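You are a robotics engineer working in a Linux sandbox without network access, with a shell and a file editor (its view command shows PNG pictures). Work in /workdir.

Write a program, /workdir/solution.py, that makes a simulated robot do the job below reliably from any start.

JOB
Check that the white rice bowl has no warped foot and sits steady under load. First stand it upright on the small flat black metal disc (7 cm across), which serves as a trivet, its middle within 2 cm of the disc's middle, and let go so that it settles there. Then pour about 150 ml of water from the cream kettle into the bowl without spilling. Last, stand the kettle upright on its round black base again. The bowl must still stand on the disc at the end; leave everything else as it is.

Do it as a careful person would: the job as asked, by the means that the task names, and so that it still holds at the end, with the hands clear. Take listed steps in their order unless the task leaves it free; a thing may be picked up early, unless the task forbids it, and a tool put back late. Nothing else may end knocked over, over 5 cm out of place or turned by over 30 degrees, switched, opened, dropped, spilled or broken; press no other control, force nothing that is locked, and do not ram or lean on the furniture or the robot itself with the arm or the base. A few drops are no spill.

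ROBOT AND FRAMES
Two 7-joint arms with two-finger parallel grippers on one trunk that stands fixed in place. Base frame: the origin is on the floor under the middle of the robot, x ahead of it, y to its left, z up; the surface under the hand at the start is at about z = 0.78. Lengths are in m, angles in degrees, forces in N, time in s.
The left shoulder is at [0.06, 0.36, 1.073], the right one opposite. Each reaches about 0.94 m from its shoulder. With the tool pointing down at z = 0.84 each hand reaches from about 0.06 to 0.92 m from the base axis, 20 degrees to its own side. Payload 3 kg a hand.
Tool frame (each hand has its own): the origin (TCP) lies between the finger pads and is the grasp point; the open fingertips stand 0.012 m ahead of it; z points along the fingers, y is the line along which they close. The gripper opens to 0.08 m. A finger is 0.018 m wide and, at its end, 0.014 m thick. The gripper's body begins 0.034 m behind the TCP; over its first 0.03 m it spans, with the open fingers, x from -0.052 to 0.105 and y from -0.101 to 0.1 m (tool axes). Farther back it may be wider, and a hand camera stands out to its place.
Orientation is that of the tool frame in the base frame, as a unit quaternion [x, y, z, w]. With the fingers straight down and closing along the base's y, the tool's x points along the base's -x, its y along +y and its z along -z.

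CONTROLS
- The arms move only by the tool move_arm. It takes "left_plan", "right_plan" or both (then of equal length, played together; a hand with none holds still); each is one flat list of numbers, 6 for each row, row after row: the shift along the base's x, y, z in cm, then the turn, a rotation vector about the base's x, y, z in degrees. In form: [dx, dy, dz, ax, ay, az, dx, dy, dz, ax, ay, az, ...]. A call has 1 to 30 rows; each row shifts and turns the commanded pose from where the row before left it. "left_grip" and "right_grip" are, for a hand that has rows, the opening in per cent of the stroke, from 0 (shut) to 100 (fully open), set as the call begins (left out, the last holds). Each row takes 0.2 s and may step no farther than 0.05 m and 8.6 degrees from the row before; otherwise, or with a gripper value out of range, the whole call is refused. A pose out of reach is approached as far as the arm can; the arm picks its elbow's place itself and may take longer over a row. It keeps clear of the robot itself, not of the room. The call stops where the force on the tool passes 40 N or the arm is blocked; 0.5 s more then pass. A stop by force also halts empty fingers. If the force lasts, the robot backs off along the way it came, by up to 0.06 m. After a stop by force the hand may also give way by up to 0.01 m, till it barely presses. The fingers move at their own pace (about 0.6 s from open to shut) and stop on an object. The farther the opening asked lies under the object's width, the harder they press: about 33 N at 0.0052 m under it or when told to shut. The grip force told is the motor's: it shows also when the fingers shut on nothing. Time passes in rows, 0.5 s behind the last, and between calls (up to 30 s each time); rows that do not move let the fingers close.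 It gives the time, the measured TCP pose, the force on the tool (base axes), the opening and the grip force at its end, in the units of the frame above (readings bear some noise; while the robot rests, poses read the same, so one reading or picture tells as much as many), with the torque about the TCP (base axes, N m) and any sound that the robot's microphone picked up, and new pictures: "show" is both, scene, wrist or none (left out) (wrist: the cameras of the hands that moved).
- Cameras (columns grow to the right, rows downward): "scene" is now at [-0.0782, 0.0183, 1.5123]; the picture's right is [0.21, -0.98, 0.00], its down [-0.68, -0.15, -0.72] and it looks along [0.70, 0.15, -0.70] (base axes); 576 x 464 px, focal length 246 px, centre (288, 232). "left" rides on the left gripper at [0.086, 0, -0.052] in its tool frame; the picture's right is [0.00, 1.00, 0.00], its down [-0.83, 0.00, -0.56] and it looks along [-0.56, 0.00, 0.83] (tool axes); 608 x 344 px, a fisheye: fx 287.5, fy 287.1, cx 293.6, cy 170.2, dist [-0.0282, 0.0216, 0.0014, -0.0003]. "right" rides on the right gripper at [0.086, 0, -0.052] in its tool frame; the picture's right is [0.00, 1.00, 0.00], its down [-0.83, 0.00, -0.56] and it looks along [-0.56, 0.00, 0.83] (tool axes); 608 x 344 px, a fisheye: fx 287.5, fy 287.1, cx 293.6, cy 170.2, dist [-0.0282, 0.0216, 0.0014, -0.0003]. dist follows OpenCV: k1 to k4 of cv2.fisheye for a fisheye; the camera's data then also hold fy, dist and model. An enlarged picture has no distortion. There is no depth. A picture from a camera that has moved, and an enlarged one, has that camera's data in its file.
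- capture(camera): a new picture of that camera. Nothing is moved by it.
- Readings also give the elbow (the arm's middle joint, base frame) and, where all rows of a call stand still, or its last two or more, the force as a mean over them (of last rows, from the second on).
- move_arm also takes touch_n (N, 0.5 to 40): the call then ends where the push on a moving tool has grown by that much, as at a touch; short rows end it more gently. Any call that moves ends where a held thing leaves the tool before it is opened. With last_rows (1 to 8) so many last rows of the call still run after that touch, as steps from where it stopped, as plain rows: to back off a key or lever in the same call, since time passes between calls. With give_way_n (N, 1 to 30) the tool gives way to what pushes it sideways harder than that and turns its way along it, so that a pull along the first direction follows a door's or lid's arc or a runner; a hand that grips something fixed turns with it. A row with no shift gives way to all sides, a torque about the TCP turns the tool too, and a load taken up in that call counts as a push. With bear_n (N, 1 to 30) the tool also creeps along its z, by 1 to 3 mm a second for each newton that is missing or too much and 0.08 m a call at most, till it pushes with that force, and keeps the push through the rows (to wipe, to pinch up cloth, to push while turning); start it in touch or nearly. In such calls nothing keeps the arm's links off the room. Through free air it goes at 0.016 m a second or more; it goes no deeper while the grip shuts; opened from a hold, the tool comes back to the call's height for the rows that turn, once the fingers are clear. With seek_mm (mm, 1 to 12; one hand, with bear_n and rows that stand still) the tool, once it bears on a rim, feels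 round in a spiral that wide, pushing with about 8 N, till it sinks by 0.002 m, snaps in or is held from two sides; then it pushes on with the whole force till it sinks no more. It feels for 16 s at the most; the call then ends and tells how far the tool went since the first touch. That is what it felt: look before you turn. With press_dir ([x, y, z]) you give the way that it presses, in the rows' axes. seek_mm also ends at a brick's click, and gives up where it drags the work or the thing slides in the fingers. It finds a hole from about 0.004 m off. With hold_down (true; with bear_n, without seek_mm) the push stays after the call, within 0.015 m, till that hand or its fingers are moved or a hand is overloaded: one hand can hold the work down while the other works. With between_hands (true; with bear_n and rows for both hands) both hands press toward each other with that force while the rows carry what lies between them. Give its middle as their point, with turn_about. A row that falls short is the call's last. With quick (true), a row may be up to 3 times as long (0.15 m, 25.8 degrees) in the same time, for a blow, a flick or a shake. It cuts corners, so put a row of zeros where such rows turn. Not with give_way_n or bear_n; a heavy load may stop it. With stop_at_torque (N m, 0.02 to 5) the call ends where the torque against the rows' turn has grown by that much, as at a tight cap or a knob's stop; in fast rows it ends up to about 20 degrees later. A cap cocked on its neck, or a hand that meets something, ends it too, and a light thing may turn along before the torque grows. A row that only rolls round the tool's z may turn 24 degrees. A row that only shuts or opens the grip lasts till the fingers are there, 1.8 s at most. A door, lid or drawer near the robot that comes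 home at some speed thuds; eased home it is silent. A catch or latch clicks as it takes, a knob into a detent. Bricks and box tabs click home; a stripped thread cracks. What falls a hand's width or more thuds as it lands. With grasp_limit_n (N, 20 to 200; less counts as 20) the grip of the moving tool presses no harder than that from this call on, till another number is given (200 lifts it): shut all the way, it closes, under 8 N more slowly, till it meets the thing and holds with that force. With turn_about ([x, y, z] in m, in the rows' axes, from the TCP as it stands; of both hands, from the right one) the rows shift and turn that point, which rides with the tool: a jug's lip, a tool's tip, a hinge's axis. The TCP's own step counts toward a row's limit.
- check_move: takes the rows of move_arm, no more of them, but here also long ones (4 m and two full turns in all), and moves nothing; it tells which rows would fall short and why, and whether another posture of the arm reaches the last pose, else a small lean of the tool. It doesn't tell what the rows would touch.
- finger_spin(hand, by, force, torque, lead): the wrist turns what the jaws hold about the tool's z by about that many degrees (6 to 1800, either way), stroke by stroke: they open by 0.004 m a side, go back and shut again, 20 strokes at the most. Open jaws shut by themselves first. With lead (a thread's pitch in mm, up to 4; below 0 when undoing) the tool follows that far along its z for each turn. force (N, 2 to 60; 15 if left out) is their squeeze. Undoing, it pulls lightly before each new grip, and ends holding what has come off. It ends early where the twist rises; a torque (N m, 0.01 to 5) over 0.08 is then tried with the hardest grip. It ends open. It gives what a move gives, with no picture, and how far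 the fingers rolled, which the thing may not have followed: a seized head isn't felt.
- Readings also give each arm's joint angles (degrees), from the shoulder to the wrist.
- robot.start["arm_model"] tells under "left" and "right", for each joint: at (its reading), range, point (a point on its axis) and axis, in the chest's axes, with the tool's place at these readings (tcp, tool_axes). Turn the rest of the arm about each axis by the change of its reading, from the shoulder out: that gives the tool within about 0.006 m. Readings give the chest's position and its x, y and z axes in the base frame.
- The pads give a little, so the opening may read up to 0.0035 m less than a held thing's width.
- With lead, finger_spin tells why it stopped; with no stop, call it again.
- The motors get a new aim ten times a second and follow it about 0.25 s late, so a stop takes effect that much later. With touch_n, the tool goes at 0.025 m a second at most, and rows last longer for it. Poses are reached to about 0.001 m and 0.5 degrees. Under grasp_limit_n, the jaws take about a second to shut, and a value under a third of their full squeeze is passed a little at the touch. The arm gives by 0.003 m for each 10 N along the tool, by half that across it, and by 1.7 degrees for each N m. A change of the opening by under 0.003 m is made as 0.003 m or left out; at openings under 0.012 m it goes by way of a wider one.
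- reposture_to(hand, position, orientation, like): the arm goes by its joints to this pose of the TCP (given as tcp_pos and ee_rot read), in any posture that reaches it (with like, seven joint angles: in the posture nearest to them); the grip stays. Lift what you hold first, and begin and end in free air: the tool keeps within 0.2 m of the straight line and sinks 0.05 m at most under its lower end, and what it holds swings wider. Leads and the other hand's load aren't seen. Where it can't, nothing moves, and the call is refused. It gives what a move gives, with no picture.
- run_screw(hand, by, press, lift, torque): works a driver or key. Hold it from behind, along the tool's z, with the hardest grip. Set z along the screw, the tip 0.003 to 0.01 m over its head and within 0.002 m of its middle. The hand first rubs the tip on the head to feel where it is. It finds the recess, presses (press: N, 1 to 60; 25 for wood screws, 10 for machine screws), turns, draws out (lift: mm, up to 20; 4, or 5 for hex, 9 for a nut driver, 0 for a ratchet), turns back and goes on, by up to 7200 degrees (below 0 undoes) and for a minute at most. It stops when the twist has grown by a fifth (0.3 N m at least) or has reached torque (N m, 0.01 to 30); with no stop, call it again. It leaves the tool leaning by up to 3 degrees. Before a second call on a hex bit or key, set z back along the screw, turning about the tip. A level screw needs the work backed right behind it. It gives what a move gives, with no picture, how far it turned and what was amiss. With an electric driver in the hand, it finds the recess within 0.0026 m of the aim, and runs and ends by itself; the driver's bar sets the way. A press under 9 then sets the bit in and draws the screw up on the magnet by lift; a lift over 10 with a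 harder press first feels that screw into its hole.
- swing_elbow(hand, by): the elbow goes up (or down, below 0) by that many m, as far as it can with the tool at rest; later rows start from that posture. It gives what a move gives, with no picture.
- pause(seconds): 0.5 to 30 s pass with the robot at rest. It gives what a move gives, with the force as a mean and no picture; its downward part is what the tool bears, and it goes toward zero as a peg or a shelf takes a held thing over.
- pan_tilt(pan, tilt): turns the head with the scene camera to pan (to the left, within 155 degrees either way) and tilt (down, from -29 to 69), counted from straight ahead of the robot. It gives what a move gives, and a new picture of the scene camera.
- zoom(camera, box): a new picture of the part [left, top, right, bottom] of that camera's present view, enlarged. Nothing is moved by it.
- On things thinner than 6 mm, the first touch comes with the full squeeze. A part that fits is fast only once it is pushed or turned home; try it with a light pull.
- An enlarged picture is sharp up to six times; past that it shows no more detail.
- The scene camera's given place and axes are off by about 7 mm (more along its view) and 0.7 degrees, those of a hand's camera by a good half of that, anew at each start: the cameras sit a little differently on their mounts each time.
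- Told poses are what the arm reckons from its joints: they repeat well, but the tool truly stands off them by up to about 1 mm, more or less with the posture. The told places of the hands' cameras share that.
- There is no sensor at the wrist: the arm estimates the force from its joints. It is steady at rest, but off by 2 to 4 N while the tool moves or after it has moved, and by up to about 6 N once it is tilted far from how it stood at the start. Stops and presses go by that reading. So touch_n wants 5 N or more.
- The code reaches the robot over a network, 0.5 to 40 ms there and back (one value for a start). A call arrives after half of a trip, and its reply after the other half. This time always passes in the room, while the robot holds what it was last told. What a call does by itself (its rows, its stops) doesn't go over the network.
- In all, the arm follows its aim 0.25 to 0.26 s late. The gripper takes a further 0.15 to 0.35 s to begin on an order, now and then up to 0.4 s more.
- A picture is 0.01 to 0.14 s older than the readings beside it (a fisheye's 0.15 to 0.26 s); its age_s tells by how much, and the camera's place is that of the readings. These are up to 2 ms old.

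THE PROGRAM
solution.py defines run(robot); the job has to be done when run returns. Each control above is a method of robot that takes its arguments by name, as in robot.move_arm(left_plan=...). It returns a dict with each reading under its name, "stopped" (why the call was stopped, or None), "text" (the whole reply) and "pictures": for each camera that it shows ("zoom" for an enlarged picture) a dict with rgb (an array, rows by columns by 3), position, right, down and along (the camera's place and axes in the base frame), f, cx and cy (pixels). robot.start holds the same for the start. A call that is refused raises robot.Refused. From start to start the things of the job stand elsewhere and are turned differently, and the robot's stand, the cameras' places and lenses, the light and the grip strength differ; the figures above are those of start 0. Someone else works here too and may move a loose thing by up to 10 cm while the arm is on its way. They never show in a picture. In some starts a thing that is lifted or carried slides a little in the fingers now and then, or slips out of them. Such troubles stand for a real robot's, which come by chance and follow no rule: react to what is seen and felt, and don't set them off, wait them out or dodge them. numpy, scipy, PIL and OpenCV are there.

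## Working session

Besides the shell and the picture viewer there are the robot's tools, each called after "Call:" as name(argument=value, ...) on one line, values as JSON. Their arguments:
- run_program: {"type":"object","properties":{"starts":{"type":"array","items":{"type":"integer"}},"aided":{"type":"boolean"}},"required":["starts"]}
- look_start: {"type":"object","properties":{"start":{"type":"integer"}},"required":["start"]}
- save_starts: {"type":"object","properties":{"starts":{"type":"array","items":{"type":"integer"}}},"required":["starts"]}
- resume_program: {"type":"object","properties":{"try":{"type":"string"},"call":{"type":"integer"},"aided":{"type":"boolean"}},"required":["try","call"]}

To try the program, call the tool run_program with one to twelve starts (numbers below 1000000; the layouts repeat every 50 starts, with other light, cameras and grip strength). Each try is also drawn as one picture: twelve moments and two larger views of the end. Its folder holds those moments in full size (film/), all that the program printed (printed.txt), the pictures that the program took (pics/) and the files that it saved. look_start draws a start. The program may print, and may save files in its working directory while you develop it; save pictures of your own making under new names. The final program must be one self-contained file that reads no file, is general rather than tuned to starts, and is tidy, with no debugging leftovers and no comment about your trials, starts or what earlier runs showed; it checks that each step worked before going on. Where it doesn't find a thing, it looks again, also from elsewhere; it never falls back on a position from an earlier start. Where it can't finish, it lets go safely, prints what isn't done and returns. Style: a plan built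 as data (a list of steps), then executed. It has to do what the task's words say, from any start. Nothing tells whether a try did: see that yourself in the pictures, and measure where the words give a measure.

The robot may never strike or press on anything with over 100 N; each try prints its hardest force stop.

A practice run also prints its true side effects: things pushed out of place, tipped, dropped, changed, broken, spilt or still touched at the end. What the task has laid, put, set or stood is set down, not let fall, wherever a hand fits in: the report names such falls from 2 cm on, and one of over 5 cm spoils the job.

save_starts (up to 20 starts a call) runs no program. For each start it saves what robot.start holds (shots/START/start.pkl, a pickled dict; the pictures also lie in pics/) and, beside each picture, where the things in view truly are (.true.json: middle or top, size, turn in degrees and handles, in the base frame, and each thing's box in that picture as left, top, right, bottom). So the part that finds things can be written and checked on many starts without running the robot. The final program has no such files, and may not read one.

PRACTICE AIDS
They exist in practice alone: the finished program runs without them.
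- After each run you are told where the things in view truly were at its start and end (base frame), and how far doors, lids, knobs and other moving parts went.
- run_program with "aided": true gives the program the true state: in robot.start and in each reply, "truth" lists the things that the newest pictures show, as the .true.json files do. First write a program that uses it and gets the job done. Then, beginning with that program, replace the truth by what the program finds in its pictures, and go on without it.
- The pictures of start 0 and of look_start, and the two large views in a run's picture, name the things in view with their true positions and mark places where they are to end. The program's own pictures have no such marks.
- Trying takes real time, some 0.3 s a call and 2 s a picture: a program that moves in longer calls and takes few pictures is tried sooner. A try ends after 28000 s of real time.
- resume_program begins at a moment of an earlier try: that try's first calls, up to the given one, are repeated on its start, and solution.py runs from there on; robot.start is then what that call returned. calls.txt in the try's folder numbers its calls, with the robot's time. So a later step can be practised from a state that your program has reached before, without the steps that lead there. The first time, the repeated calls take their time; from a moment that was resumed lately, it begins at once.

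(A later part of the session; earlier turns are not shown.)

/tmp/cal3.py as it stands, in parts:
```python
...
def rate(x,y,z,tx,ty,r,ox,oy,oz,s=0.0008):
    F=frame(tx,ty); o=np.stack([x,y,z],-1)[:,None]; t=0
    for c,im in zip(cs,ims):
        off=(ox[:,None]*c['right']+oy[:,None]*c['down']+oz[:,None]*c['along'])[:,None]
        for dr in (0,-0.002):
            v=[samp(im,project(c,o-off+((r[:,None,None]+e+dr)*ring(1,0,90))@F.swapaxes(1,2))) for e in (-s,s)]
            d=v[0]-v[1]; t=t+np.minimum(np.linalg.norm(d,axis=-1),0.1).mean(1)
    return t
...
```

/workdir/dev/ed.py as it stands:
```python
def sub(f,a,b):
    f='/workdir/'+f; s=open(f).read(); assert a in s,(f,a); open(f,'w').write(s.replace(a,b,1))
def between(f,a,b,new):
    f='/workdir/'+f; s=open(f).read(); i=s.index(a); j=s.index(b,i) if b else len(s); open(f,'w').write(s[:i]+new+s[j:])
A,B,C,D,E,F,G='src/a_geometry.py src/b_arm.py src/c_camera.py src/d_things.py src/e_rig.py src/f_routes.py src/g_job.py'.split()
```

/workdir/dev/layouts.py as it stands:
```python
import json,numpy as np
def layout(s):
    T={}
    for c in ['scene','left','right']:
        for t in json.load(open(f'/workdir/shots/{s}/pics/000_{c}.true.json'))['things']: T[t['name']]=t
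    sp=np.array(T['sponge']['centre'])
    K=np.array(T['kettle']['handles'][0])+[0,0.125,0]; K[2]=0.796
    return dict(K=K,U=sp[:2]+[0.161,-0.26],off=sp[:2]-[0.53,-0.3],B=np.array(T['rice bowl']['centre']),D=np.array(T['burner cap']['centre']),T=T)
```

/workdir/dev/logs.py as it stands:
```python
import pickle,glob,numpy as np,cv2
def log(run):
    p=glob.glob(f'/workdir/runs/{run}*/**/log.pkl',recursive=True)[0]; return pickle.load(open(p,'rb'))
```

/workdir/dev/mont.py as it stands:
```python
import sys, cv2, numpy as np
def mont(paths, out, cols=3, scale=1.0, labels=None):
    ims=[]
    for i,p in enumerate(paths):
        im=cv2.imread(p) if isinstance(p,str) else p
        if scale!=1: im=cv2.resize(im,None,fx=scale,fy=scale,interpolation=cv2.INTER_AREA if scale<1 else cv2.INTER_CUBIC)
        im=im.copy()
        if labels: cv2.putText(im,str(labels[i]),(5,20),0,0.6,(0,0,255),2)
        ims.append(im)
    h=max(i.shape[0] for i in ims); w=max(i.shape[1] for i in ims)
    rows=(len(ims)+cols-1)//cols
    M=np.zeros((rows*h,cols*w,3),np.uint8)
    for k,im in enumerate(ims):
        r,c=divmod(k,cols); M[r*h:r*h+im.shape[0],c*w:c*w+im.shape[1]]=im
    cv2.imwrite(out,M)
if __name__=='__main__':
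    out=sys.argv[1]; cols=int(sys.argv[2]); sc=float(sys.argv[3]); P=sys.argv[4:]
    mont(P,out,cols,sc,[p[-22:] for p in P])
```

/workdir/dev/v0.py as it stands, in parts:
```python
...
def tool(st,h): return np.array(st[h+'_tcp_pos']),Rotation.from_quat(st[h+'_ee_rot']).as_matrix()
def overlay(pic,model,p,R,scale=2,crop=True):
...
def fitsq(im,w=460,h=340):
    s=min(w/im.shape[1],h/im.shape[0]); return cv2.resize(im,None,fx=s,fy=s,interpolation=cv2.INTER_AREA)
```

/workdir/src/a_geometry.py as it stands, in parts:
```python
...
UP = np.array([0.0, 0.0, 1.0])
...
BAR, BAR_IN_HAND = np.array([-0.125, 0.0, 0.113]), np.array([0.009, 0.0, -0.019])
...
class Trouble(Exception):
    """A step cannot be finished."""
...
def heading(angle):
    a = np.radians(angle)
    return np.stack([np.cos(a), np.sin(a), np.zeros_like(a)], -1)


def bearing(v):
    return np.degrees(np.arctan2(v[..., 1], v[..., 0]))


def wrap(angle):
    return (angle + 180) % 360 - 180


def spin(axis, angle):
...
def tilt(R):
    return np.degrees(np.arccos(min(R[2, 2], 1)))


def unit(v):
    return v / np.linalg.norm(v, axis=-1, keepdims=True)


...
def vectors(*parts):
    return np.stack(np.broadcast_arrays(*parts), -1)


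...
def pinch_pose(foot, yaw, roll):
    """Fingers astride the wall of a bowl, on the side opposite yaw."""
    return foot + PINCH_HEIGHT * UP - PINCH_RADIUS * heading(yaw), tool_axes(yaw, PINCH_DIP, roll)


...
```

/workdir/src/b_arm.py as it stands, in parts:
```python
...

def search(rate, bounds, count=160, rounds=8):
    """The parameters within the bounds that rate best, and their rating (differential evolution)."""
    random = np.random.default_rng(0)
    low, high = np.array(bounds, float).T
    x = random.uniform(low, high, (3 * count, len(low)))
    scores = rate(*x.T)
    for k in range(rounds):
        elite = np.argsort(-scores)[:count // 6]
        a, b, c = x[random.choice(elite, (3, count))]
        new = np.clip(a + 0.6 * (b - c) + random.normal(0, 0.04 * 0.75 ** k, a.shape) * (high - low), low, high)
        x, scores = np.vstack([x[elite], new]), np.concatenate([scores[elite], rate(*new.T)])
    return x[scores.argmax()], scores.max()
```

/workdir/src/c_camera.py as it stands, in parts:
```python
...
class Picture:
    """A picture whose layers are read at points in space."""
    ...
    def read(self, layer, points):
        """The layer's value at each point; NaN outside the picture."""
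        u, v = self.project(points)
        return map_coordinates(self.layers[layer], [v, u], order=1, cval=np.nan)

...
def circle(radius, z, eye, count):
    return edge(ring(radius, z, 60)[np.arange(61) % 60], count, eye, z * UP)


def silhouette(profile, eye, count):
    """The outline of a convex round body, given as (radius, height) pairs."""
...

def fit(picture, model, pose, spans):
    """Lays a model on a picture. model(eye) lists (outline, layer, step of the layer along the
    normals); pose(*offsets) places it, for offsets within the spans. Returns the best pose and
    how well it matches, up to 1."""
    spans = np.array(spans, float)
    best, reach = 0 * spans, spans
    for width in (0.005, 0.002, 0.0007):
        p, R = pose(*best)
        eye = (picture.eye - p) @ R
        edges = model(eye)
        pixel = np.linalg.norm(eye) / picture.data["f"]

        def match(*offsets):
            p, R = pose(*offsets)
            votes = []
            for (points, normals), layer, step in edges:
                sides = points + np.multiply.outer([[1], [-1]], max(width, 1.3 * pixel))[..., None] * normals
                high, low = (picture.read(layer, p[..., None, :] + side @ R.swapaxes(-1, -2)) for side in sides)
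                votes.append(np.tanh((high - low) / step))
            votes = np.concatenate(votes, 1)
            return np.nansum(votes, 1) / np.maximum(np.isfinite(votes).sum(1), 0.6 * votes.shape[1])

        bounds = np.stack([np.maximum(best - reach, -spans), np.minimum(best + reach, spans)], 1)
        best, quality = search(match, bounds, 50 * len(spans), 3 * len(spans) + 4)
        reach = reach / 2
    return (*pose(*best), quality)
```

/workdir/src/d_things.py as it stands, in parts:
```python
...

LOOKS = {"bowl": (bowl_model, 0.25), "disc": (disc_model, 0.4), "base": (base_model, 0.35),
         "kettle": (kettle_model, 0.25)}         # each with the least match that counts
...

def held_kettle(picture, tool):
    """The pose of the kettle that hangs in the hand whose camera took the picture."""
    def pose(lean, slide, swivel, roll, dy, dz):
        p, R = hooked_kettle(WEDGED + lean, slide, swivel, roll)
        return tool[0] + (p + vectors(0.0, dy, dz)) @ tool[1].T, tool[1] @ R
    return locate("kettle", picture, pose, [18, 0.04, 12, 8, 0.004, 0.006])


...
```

```bash
cd /workdir; export OMP_NUM_THREADS=1; cat > dev/an.py <<'E'
exec(open('/workdir/dev/v0.py').read())
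import os
MODELS=lambda t:globals()[t+'_model']
def fits(pattern):
    out=[]
    for d in sorted(glob.glob(f'/workdir/runs/{pattern}*')):
        name=os.path.basename(d)
        try: G=log(name)
        except Exception: continue
        cache={}
        for i,e in enumerate(G['log']):
            if 'axes' not in e: continue
            k=id(e['pic'])
            if k not in cache:
                P=Picture(e['pic']); P.eye=e['eye']; P.axes=e['axes']; cache[k]=P
            e['P']=cache[k]; e['run']=name; e['i']=i; e['hand']=e['pic'].get('model')=='fisheye'; T=e['T']; out.append(e)
            if e['tag']=='water' or not T: continue
            p,R,e['q']=e['result']; n={'bowl':'rice bowl','disc':'burner cap','base':'kettle base','kettle':'kettle'}[e['tag']]
            if n not in T: e['err']=np.full(3,np.nan); e['tilt']=-1; continue
            t=T[n]; c=np.array(t['centre']); e['tilt']=t['tilt']; e['true']=c
            if e['tag']=='bowl': e['err']=p+R@(0.0315*UP)-c
            elif e['tag']=='kettle': e['err']=p+R@BAR-np.array(t['handles'][0]); e['dyaw']=wrap(bearing(R[:,0])-t['yaw']-180); e['true']=np.array(t['handles'][0])-0.125*heading(t['yaw'])-0.113*UP
            else: e['err']=(p-c)*(1,1,0)
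    return out
def show(e): return '%s %2d %-24s %-6s %s n%d q%.2f err %-16s tilt %4.1f/%d%s'%(e['run'][:3]+e['run'][9:].rjust(4),e['i'],e['line'][-24:],e['tag'],'H' if e['hand'] else 'z',len(e['spans']),e['q'],' '.join('%4.0f'%x for x in e['err']*1000),tilt(e['result'][1]),e['tilt'],' yaw %.1f'%e['dyaw'] if 'dyaw' in e else '')
def sheet(E,cols=4,w=460,h=300,crop=False):
    mont([fitsq(overlay(e['P'],MODELS(e['tag']),*e['result'][:2],2,crop),w,h) for e in E],'/tmp/m.png',cols,labels=['%s %d %.2f'%(e['run'][9:],e['i'],e['q']) for e in E])
E
cat > /tmp/a.py <<'E'
exec(open('/workdir/dev/an.py').read())
E=fits('022')
for e in E:
    if e['hand'] and e['i']<60: print(show(e))
for r in sorted({e['run'] for e in E}):
    print(r,[(e['tag'][0],round(e['q'],2),int(1000*np.linalg.norm(e['err']))) for e in E if e['run']==r and not e['hand'] and not(e['tag']=='kettle' and e['spans'][2]==35)][:12])
sheet([e for e in E if e['hand'] and 'over_disc' in e['line'] and e['i']<22][:16])
E
python /tmp/a.py | sed 's/np.float64//g'
```

```text
022 101  9 pick_bowl                bowl   H n2 q0.49 err   -2    1   -1   tilt  0.0/0
022 101 10 pick_bowl                bowl   H n5 q0.47 err   -2   -1    1   tilt  0.9/0
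022 101 11 place_bowl               disc   H n2 q0.54 err   -1   -0   -0   tilt  0.0/0
022 101 12 place_bowl/over_disc     bowl   H n5 q0.28 err  -12   -9   17   tilt 10.3/2
022 101 13 place_bowl               disc   H n2 q0.13 err   -5   -6   -0   tilt  0.0/0
022 101 14 place_bowl/over_disc     bowl   H n5 q0.34 err   -9   -8    8   tilt  6.5/13
022 101 15 place_bowl               bowl   H n5 q0.48 err   -4   -1    3   tilt  3.6/3
022 107  9 pick_bowl                bowl   H n2 q0.45 err   -1   -0   -1   tilt  0.0/0
022 107 10 pick_bowl                bowl   H n5 q0.35 err   -2   -0    1   tilt  0.2/0
022 107 11 place_bowl               disc   H n2 q0.60 err    1    0   -0   tilt  0.0/0
022 107 12 place_bowl/over_disc     bowl   H n5 q0.29 err   -6   -8   17   tilt 12.6/0
022 107 13 place_bowl               disc   H n2 q0.29 err   -0   -0   -0   tilt  0.0/0
022 107 14 place_bowl/over_disc     bowl   H n5 q0.46 err    1    1    1   tilt 13.1/13
022 107 15 place_bowl               bowl   H n5 q0.52 err   -3   -0    3   tilt  5.2/5
022 109  9 pick_bowl                bowl   H n2 q0.55 err   -4   -0   -1   tilt  0.0/0
022 109 10 pick_bowl                bowl   H n5 q0.41 err   -6    1    2   tilt  2.4/0
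022 109 11 place_bowl               disc   H n2 q0.48 err   -0   -1   -0   tilt  0.0/0
022 109 12 place_bowl/over_disc     bowl   H n5 q0.38 err   -4   -5    3   tilt  1.8/3
022 109 13 place_bowl               disc   H n2 q0.19 err   -0   -1   -0   tilt  0.0/0
022 109 14 place_bowl/over_disc     bowl   H n5 q0.31 err  -10   -4    2   tilt  3.2/1
022 109 15 place_bowl               bowl   H n5 q0.43 err   -1   -0    2   tilt  7.1/7
022 114  9 pick_bowl                bowl   H n2 q0.53 err   -0    2   -1   tilt  0.0/0
022 114 10 pick_bowl                bowl   H n5 q0.40 err   -2    1    2   tilt  0.6/0
022 114 11 place_bowl               disc   H n2 q0.53 err    1    0   -0   tilt  0.0/0
022 114 12 place_bowl/over_disc     bowl   H n5 q0.41 err   -0    0    2   tilt  1.0/0
022 114 13 place_bowl               disc   H n2 q0.28 err    1    0   -0   tilt  0.0/0
022 114 14 place_bowl/over_disc     bowl   H n5 q0.42 err    1    3    3   tilt  1.2/1
022 114 15 place_bowl               bowl   H n5 q0.61 err   -1    3    4   tilt  2.7/2
022 115  9 pick_bowl                bowl   H n2 q0.44 err   -2    2   -1   tilt  0.0/0
022 115 10 pick_bowl                bowl   H n5 q0.37 err   -2    2    1   tilt  0.7/0
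022 115 11 place_bowl               disc   H n2 q0.50 err   -1    1   -0   tilt  0.0/0
022 115 12 place_bowl/over_disc     bowl   H n5 q0.29 err   -5   -6   18   tilt 13.4/1
022 115 13 place_bowl               disc   H n2 q0.18 err   -1    1   -0   tilt  0.0/0
022 115 23 pick_bowl                bowl   H n2 q0.40 err   -1    3   -1   tilt  0.0/0
022 115 24 pick_bowl                bowl   H n5 q0.40 err   -1    2    1   tilt  1.5/0
022 115 25 place_bowl               disc   H n2 q0.59 err    0    1   -0   tilt  0.0/0
022 115 26 place_bowl/over_disc     bowl   H n5 q0.19 err   -4    8    8   tilt 15.8/0
022 115 36 pick_bowl                bowl   H n2 q0.43 err   -1    3   -1   tilt  0.0/0
022 115 37 pick_bowl                bowl   H n5 q0.36 err   -0    2    1   tilt  1.4/0
022 115 38 place_bowl               disc   H n2 q0.59 err    0    1   -0   tilt  0.0/0
022 115 39 place_bowl/over_disc     bowl   H n5 q0.24 err  -10  -10   14   tilt 18.0/1
022 115 49 pick_bowl                bowl   H n2 q0.42 err   -0    3   -1   tilt  0.0/0
022 115 50 pick_bowl                bowl   H n5 q0.40 err    0    3    1   tilt  1.5/0
022 115 51 place_bowl               disc   H n2 q0.59 err    0    1   -0   tilt  0.0/0
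022 115 52 place_bowl/over_disc     bowl   H n5 q0.23 err   -8  -11   19   tilt 16.9/1
022 119  9 pick_bowl                bowl   H n2 q0.56 err   -3    0   -1   tilt  0.0/0
022 119 10 pick_bowl                bowl   H n5 q0.17 err  -39  -45   13   tilt 13.6/0
022 119 20 pick_bowl                bowl   H n2 q0.59 err   -3    1   -1   tilt  0.0/0
022 119 21 pick_bowl                bowl   H n5 q0.45 err   -2    1    0   tilt  0.6/0
022 119 22 place_bowl               disc   H n2 q0.62 err   -1   -1   -0   tilt  0.0/0
022 119 23 place_bowl/over_disc     bowl   H n5 q0.51 err   -2    0    1   tilt  5.0/5
022 119 24 place_bowl               disc   H n2 q0.05 err   -6   -7   -0   tilt  0.0/0
022 119 34 pick_bowl                bowl   H n2 q0.60 err   -3   -0   -1   tilt  0.0/0
022 119 35 pick_bowl                bowl   H n5 q0.44 err   -3   -0    0   tilt  1.2/0
022 119 36 place_bowl               disc   H n2 q0.60 err   -1   -1   -0   tilt  0.0/0
022 119 37 place_bowl/over_disc     bowl   H n5 q0.45 err   -2    0    1   tilt  0.6/1
022 119 38 place_bowl               disc   H n2 q0.22 err   -1   -1   -0   tilt  0.0/0
022 119 39 place_bowl/over_disc     bowl   H n5 q0.19 err  -14    3   22   tilt 12.7/0
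022 119 49 pick_bowl                bowl   H n2 q0.56 err   -3   -0   -1   tilt  0.0/0
022 119 50 pick_bowl                bowl   H n5 q0.44 err   -3   -0    0   tilt  0.7/0
022 119 51 place_bowl               disc   H n2 q0.61 err   -1   -1   -0   tilt  0.0/0
022 119 52 place_bowl/over_disc     bowl   H n5 q0.50 err   -3   -1    2   tilt  5.4/6
022 119 53 place_bowl               disc   H n2 q0.19 err   -1   -0   -0   tilt  0.0/0
022 119 54 place_bowl/over_disc     bowl   H n5 q0.39 err   -2   -1    2   tilt  0.5/1
022 119 55 place_bowl               bowl   H n5 q0.53 err   -4   -2    4   tilt  3.3/3
022 138  9 pick_bowl                bowl   H n2 q0.40 err   -2    2   -1   tilt  0.0/0
022 138 10 pick_bowl                bowl   H n5 q0.10 err   39   24   -5   tilt 20.0/0
022 138 20 pick_bowl                bowl   H n2 q0.37 err   -2    1   -1   tilt  0.0/0
022 138 21 pick_bowl                bowl   H n5 q0.42 err   -2    0    2   tilt  1.2/0
022 138 22 place_bowl               disc   H n2 q0.50 err   -1    0   -0   tilt  0.0/0
022 138 23 place_bowl/over_disc     bowl   H n5 q0.28 err  -16   -5   16   tilt 12.3/1
022 138 24 place_bowl               disc   H n2 q0.34 err   -1    0   -0   tilt  0.0/0
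022 138 25 place_bowl/over_disc     bowl   H n5 q0.26 err  -14   -0   -1   tilt 14.3/13
022 138 26 place_bowl               bowl   H n5 q0.54 err   -3    1    2   tilt  2.1/2
022_start101 [('d', (0.64), 13), ('b', (0.48), 9), ('k', (0.64), 6), ('b', (0.25), 10), ('d', (0.25), 475), ('d', (0.28), 663), ('d', (0.07), 361), ('b', (0.26), 2), ('k', (0.51), 13)]
022_start107 [('d', (0.7), 10), ('b', (0.4), 7), ('k', (0.68), 3), ('b', (0.28), 7), ('d', (0.24), 380), ('d', (0.1), 440), ('d', (0.13), 673), ('b', (0.26), 5), ('k', (0.67), 8)]
022_start109 [('d', (0.54), 9), ('b', (0.3), 14), ('k', (0.42), 12), ('b', (0.23), 6), ('d', (0.1), 450), ('d', (0.24), 597), ('d', (0.1), 593), ('b', (0.23), 14), ('b', (0.07), 776), ('b', (0.06), 718), ('k', (0.42), 14), ('d', (0.09), 450)]
022_start114 [('d', (0.69), 10), ('b', (0.52), 13), ('k', (0.67), 17), ('b', (0.47), 12), ('d', (0.28), 528), ('d', (0.1), 552), ('d', (0.12), 681), ('b', (0.39), 4), ('k', (0.57), 16)]
022_start115 [('d', (0.74), 9), ('b', (0.48), 9), ('k', (0.69), 14), ('d', (0.73), 9), ('b', (0.49), 10), ('k', (0.69), 14), ('d', (0.73), 9), ('b', (0.49), 9), ('k', (0.69), 14), ('d', (0.73), 9), ('b', (0.49), 9), ('k', (0.69), 14)]
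022_start119 [('d', (0.52), 21), ('b', (0.27), 21), ('k', (0.34), 34), ('d', (0.52), 20), ('b', (0.29), 23), ('k', (0.34), 33), ('d', (0.52), 20), ('b', (0.29), 27), ('k', (0.33), 33), ('d', (0.51), 20), ('b', (0.28), 28), ('k', (0.34), 33)]
022_start121 [('d', (0.36), 20), ('d', (0.19), 609), ('d', (0.1), 524), ('b', (0.22), 36), ('b', (0.08), 721), ('b', (0.06), 70), ('k', (0.37), 51), ('d', (0.36), 25), ('d', (0.18), 617), ('d', (0.1), 531), ('b', (0.23), 43), ('b', (0.06), 68)]
022_start138 [('d', (0.67), 4), ('b', (0.51), 2), ('k', (0.58), 6), ('d', (0.7), 4), ('b', (0.51), 3), ('k', (0.58), 6), ('b', (0.51), 3), ('d', (0.27), 506), ('d', (0.26), 523), ('d', (0.3), 561), ('b', (0.47), 0), ('k', (0.63), 1)]
```

View /tmp/m.png

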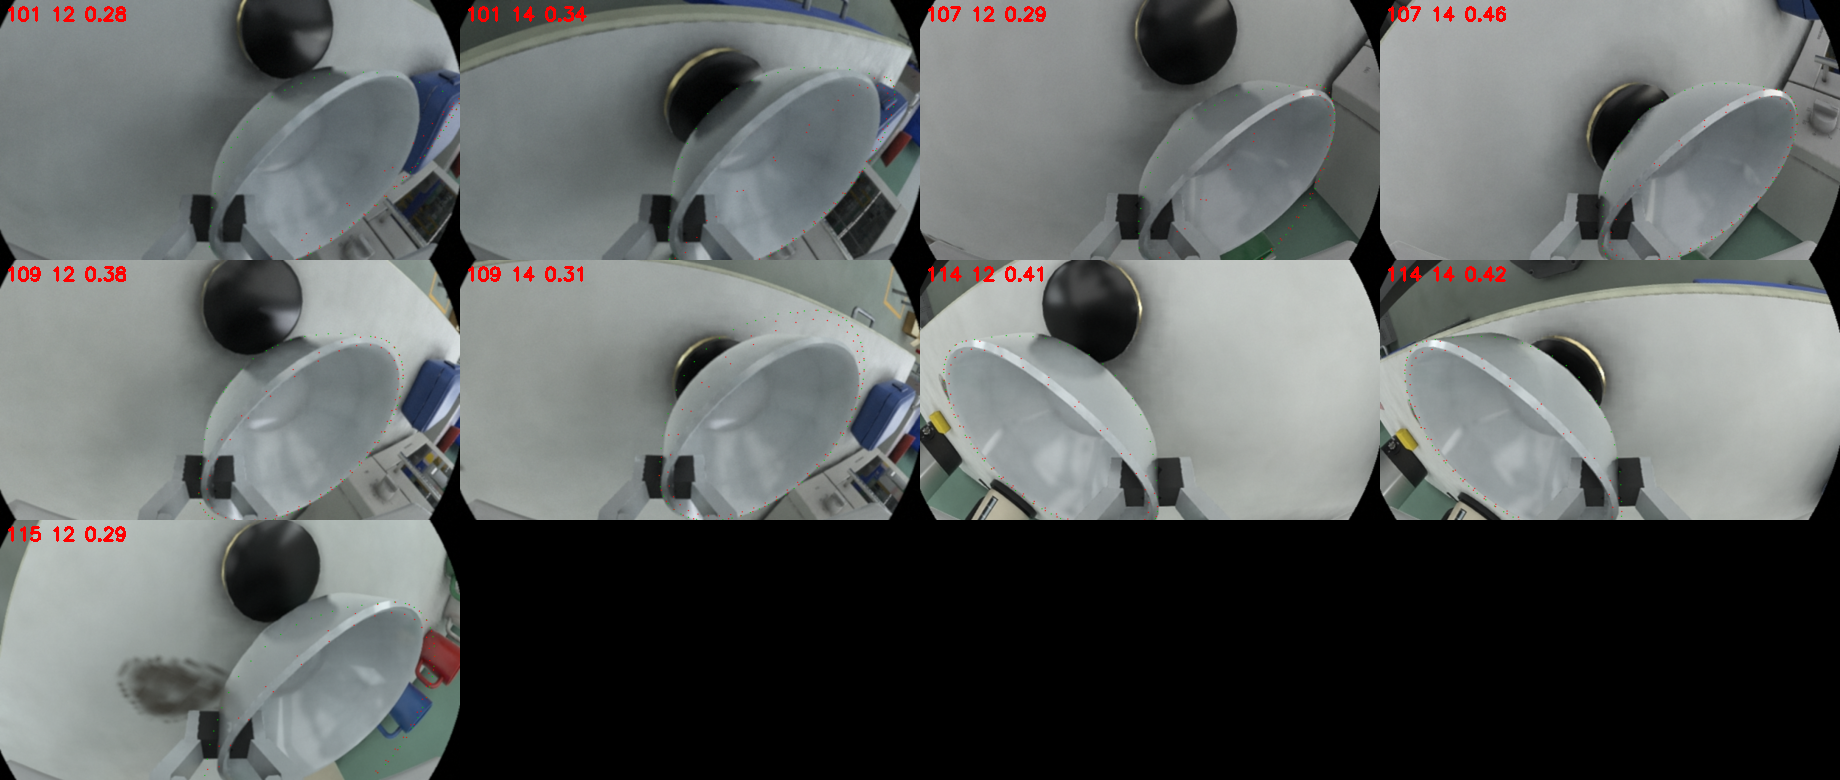

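```bash
cd /workdir; export OMP_NUM_THREADS=1; cat > /tmp/a.py <<'E'
exec(open('/workdir/dev/an.py').read())
E=fits('022'); S=[]
for r in ('121','119','109','101'):
    Z=[e for e in E if e['run'].endswith(r) and not e['hand'] and np.linalg.norm(e['err'])<0.06 and not(e['tag']=='kettle' and e['spans'][2]==35)]
    S+=Z[:3]+[[e for e in Z if e['tag']=='bowl'][1]]
mont([fitsq(overlay(e['P'],MODELS(e['tag']),*e['result'][:2],1,True),460,380) for e in S],'/tmp/m.png',4,labels=['%s %d %.2f'%(e['run'][9:],e['i'],e['q']) for e in S])
E
python /tmp/a.py
```

```text
(no output)
```

View /tmp/m.png

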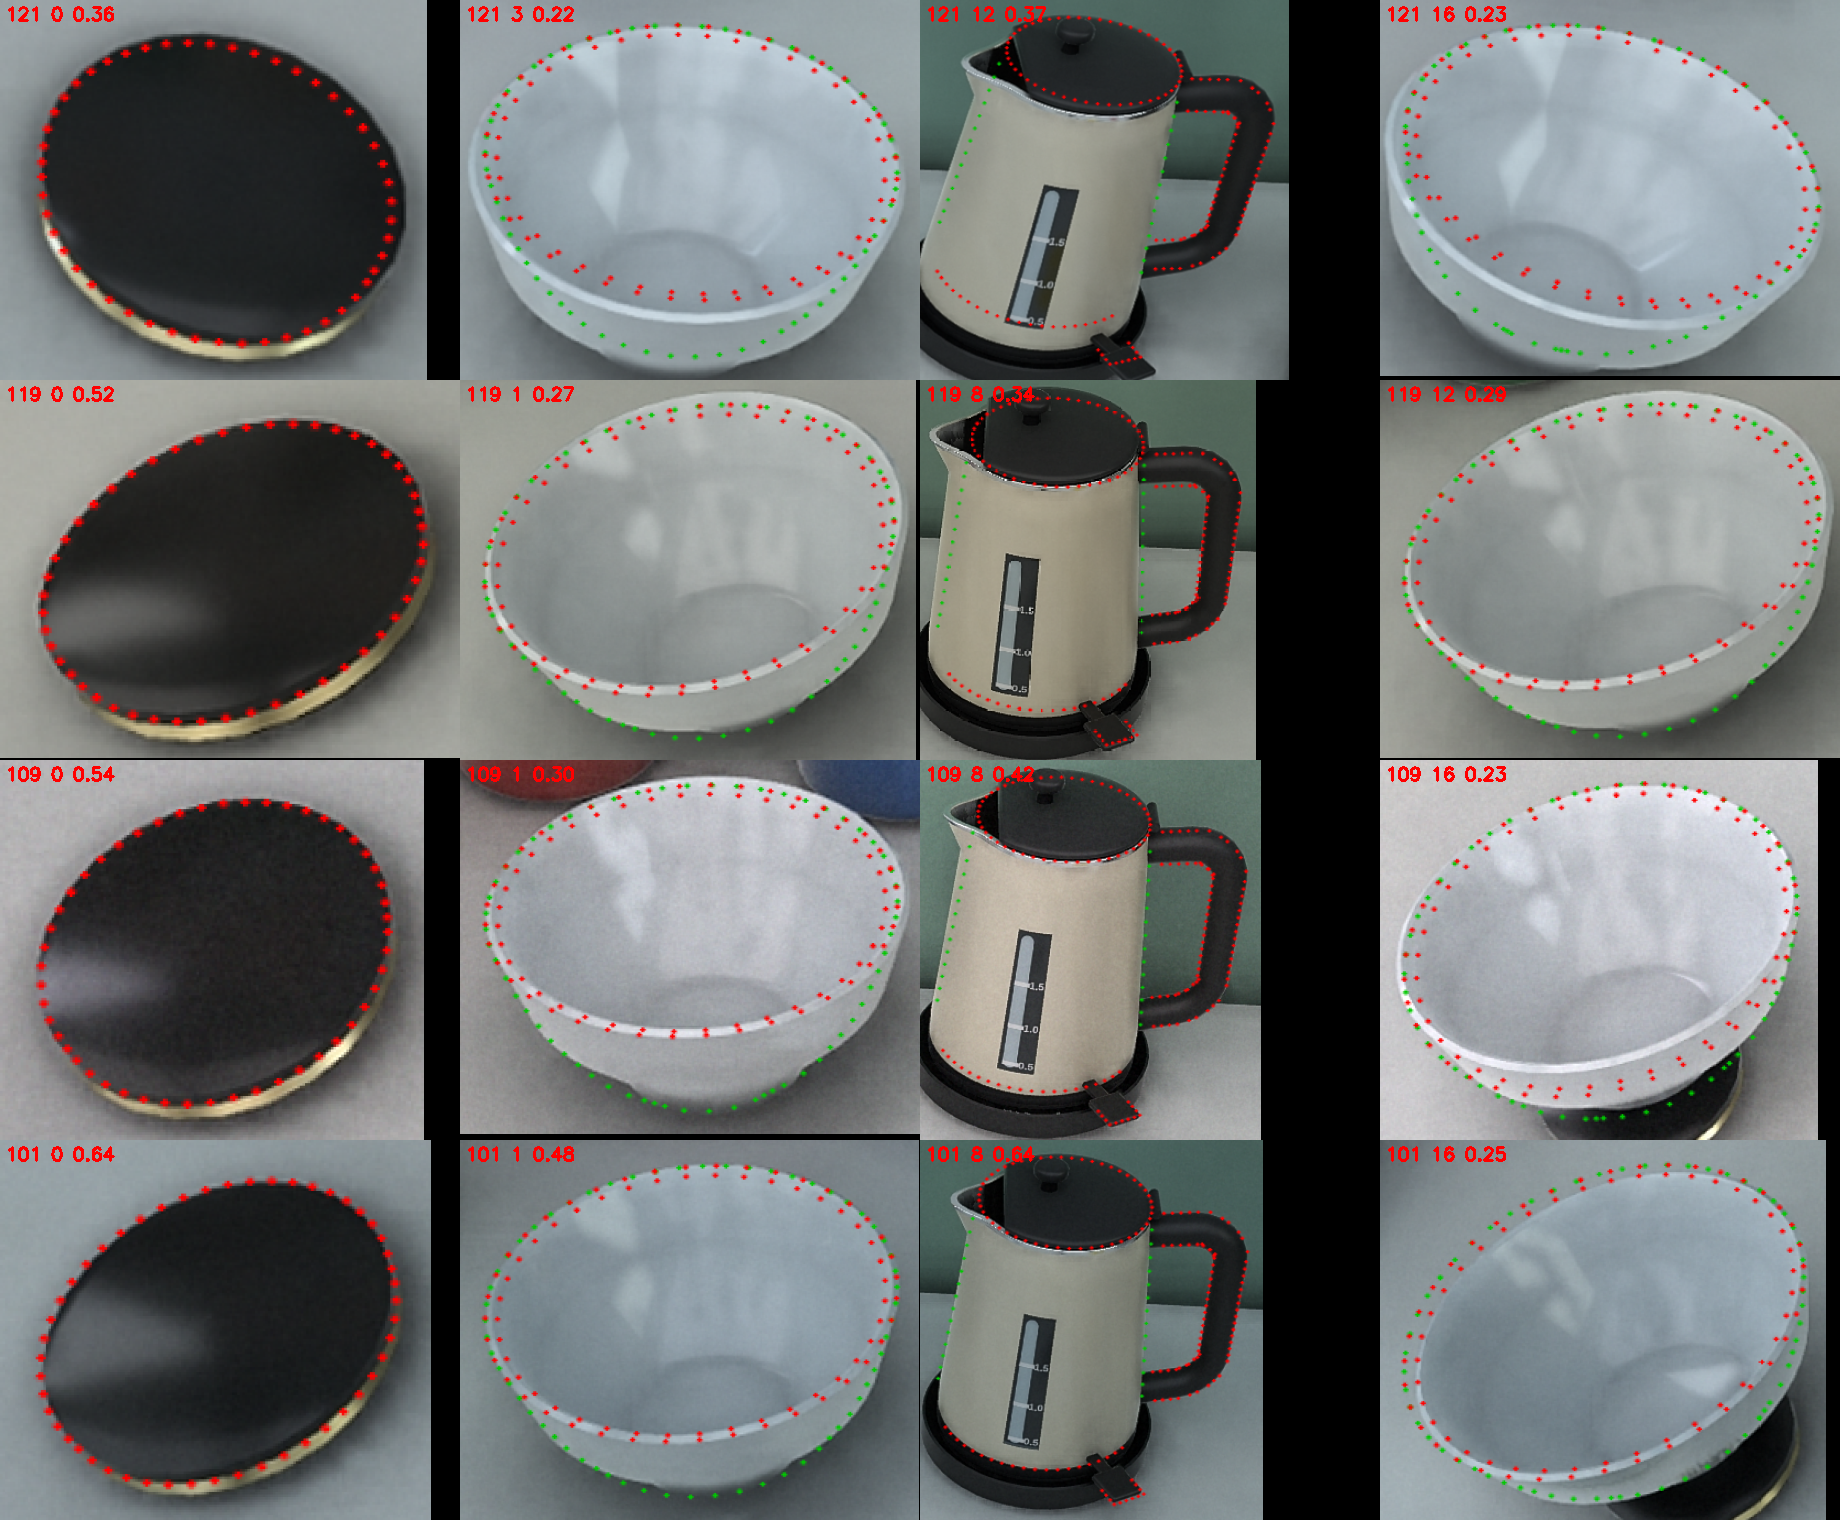

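```bash
cd /workdir; export OMP_NUM_THREADS=1; python - <<'E'
exec(open('dev/ed.py').read())
between(C,'def fit(',None,'''def fit(picture, model, pose, spans, widths=(0.005, 0.002, 0.0007)):
    """Lays a model on a picture, from coarse to fine. model(eye) lists (outline, layer, step of the
    layer along the normals); pose(*offsets) places it, for offsets within the spans. Returns the
    best pose and how well it matches, up to 1."""
    spans = np.array(spans, float)
    best, reach, free = 0 * spans, spans, np.count_nonzero(spans)
    for width in widths:
        p, R = pose(*best)
        eye = (picture.eye - p) @ R
        edges = model(eye)
        pixel = np.linalg.norm(eye) / picture.data["f"]

        def match(*offsets):
            p, R = pose(*offsets)
            votes = []
            for (points, normals), layer, step in edges:
                sides = points + np.multiply.outer([[1], [-1]], max(width, 1.3 * pixel))[..., None] * normals
                high, low = (picture.read(layer, p[..., None, :] + side @ R.swapaxes(-1, -2)) for side in sides)
                votes.append(np.tanh((high - low) / step))
            votes = np.concatenate(votes, 1)
            return np.nansum(votes, 1) / np.maximum(np.isfinite(votes).sum(1), 0.6 * votes.shape[1])

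        bounds = np.stack([np.maximum(best - reach, -spans), np.minimum(best + reach, spans)], 1)
        best, quality = search(match, bounds, 50 * free, 3 * free + 4, best)
        reach = reach / 2
    return (*pose(*best), quality)
''')
sub(B,'def search(rate, bounds, count=160, rounds=8):','def search(rate, bounds, count, rounds, guess=None):')
sub(B,'''    scores = rate(*x.T)
''','''    if guess is not None:
        x[0] = guess
    scores = rate(*x.T)
''')
between(D,'LOOKS = {','def held_kettle','''# Each thing's model, the least match that counts, and the height of the middle of what is seen of it.
LOOKS = {"bowl": (bowl_model, 0.27, 0.055), "disc": (disc_model, 0.38, 0.01),
         "base": (base_model, 0.35, 0.0), "kettle": (kettle_model, 0.3, 0.11)}


def best_match(name, picture, place, reach, depth=0, tip=0, yaw=0, turn=0):
    """The pose of a thing within reach of the place, and how well it matches. It may also be nearer
    or farther by depth, tipped by tip, and turned from yaw by turn."""
    model, _, height = LOOKS[name]
    view = unit(place + height * UP - picture.eye)

    def pose(dx, dy, along, about_x, about_y, by):
        R = spin(0, about_x) @ spin(1, about_y) @ spin(2, yaw + by)
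        return place + vectors(dx, dy, height) + np.multiply.outer(along, view) - height * R[..., 2], R
    return fit(picture, model, pose, [reach, reach, depth, tip, tip, turn])


def accepted(name, match, visible=1.0):
    p, R, quality = match
    if quality < visible * LOOKS[name][1]:
        raise Trouble(f"the {name} is not where it should be")
    return p, R


def locate(name, picture, place, reach, visible=1.0, **freedom):
    return accepted(name, best_match(name, picture, place, reach, **freedom), visible)


def held_bowl(picture, tool, roll):
    """The pose of the bowl in the hand whose camera took the picture. It may have swung or slid."""
    wall, axes = pinch_pose(np.zeros(3), 0, roll)

    def pose(swung, leaning, dy, dz):
        R = tool[1] @ spin(1, swung) @ spin(0, leaning) @ axes.T
        return tool[0] + vectors(0.0, dy, dz) @ tool[1].T - R @ wall, R
    return accepted("bowl", fit(picture, bowl_model, pose, [25, 6, 0.002, 0.01], (0.002, 0.001, 0.0007)))


''')
sub(D,'''    return locate("kettle", picture, pose, [18, 0.04, 12, 8, 0.004, 0.006])''','''    return accepted("kettle", fit(picture, kettle_model, pose, [18, 0.04, 12, 8, 0.004, 0.006]))''')
E
cat > /tmp/a.py <<'E'
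exec(open('/workdir/dev/an.py').read())
E=fits('022'); seen=set(); S=[]
for e in E:
    if e['tag']!='bowl' or id(e['P']) in seen or e['i']>40: continue
    if not e['hand'] and (np.linalg.norm(e['err'])>0.06 or e['i']>22): continue
    if e['hand'] and 'over_disc' in e['line'] and e['tilt']>2: continue
    seen.add(id(e['P'])); S.append(e)
    f=e['true']-0.0315*UP
    if not e['hand']: e['pose']=best_match('bowl',e['P'],e['result'][0],0.015,0.06,8 if e['tilt'] else 0)
    else: e['pose']=best_match('bowl',e['P'],f,0.002 if not e['tilt']>2 else 0.005,0,0 if e['tilt']<2 else 8)
print(len(S),np.round([e['pose'][2] for e in S],2))
def mk(x):
    prof=[(x[0],0.0),(x[1],0.012),(x[2],0.022),(x[3],0.033),(x[4],0.046),(x[5],x[6])]
    return lambda eye:[(silhouette(prof,eye,60),'warm',0.04),(circle(x[5],x[6],eye,40),'bright',-0.08),(circle(x[7],x[8],eye,40),'bright',0.08)]
def score(x,parts=False):
    m=mk(x); T=[]
    for e in S:
        p,R=e['pose'][:2]; P=e['P']; v=[]
        for (pts,n),layer,step in m((P.eye-p)@R):
            v.append(np.nanmean([np.tanh((P.read(layer,p+(pts+w*n)@R.T)-P.read(layer,p+(pts-w*n)@R.T))/step) for w in (0.001,0.002)]))
        T.append(v)
    T=np.array(T); return T if parts else (T@[6,4,4]).mean()/14
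x=np.array([0.028,0.042,0.051,0.057,0.062,0.0652,0.062,0.0615,0.061])
for it,st in enumerate((0.002,0.001,0.0005,0.0005)):
    b=score(x)
    for k in range(len(x)):
        for sg in (1,-1):
            while 1:
                y=x.copy(); y[k]+=sg*st; s=score(y)
                if s<=b+1e-4: break
                x,b=y,s
    print(x,b,flush=True); LOOKS['bowl']=(mk(x),0.27,0.055)
    for e in S:
        if not e['hand']: e['pose']=best_match('bowl',e['P'],e['pose'][0],0.004,0.02,8 if e['tilt'] else 0)
        else: e['pose']=best_match('bowl',e['P'],e['true']-0.0315*UP,0.002 if not e['tilt']>2 else 0.005,0,0 if e['tilt']<2 else 8)
T=score(x,True); H=np.array([e['hand'] for e in S]); I=np.array(['over_disc' in e['line'] for e in S]); print(T[H&~I].mean(0),T[I].mean(0),T[~H].mean(0)); print(np.round([e['pose'][2] for e in S],2))
mont([fitsq(overlay(e['P'],mk(x),*e['pose'][:2],2,True),460,380) for e in S[:24:2]],'/tmp/m.png',4)
E
time python /tmp/a.py
```

```text
60 [0.43 0.5  0.32 0.3  0.46 0.52 0.5  0.32 0.46 0.31 0.3  0.49 0.54 0.52 0.34 0.34 0.2  0.07 0.42 0.46 0.45 0.52 0.4  0.33 0.32 0.18 0.56 0.51 0.52 0.5  0.44 0.22 0.26 0.5  0.4  0.08 0.26 0.4  0.1
 0.15 0.43 0.48 0.2  0.37 0.42 0.4  0.46 0.24 0.3  0.2  0.37 0.37 0.51 0.43 0.19 0.52 0.38 0.32 0.21 0.52]
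[0.028  0.042  0.049  0.055  0.058  0.0652 0.062  0.0615 0.061 ] 0.4387691495995525
[0.028  0.041  0.049  0.053  0.058  0.0662 0.062  0.0615 0.061 ] 0.4468490442216751
[0.028  0.041  0.049  0.053  0.058  0.0662 0.0625 0.061  0.0605] 0.4593848942479651
[0.028  0.041  0.049  0.053  0.058  0.0662 0.0625 0.061  0.0605] 0.4509364315552548
[0.4795 0.4375 0.3902] [0.3826 0.3037 0.4057] [0.4082 0.6605 0.4341]
[0.26 0.51 0.48 0.33 0.48 0.53 0.52 0.33 0.51 0.34 0.36 0.5  0.18 0.18 0.43 0.4  0.33 0.19 0.42 0.23 0.24 0.3  0.49 0.32 0.37 0.18 0.57 0.42 0.43 0.46 0.44 0.24 0.36 0.34 0.38 0.06 0.26 0.38 0.08
 0.27 0.38 0.49 0.26 0.35 0.55 0.3  0.5  0.21 0.42 0.32 0.35 0.35 0.54 0.42 0.28 0.44 0.42 0.3  0.24 0.51]
real	0m49.457s
user	0m46.511s
sys	0m2.790s
```

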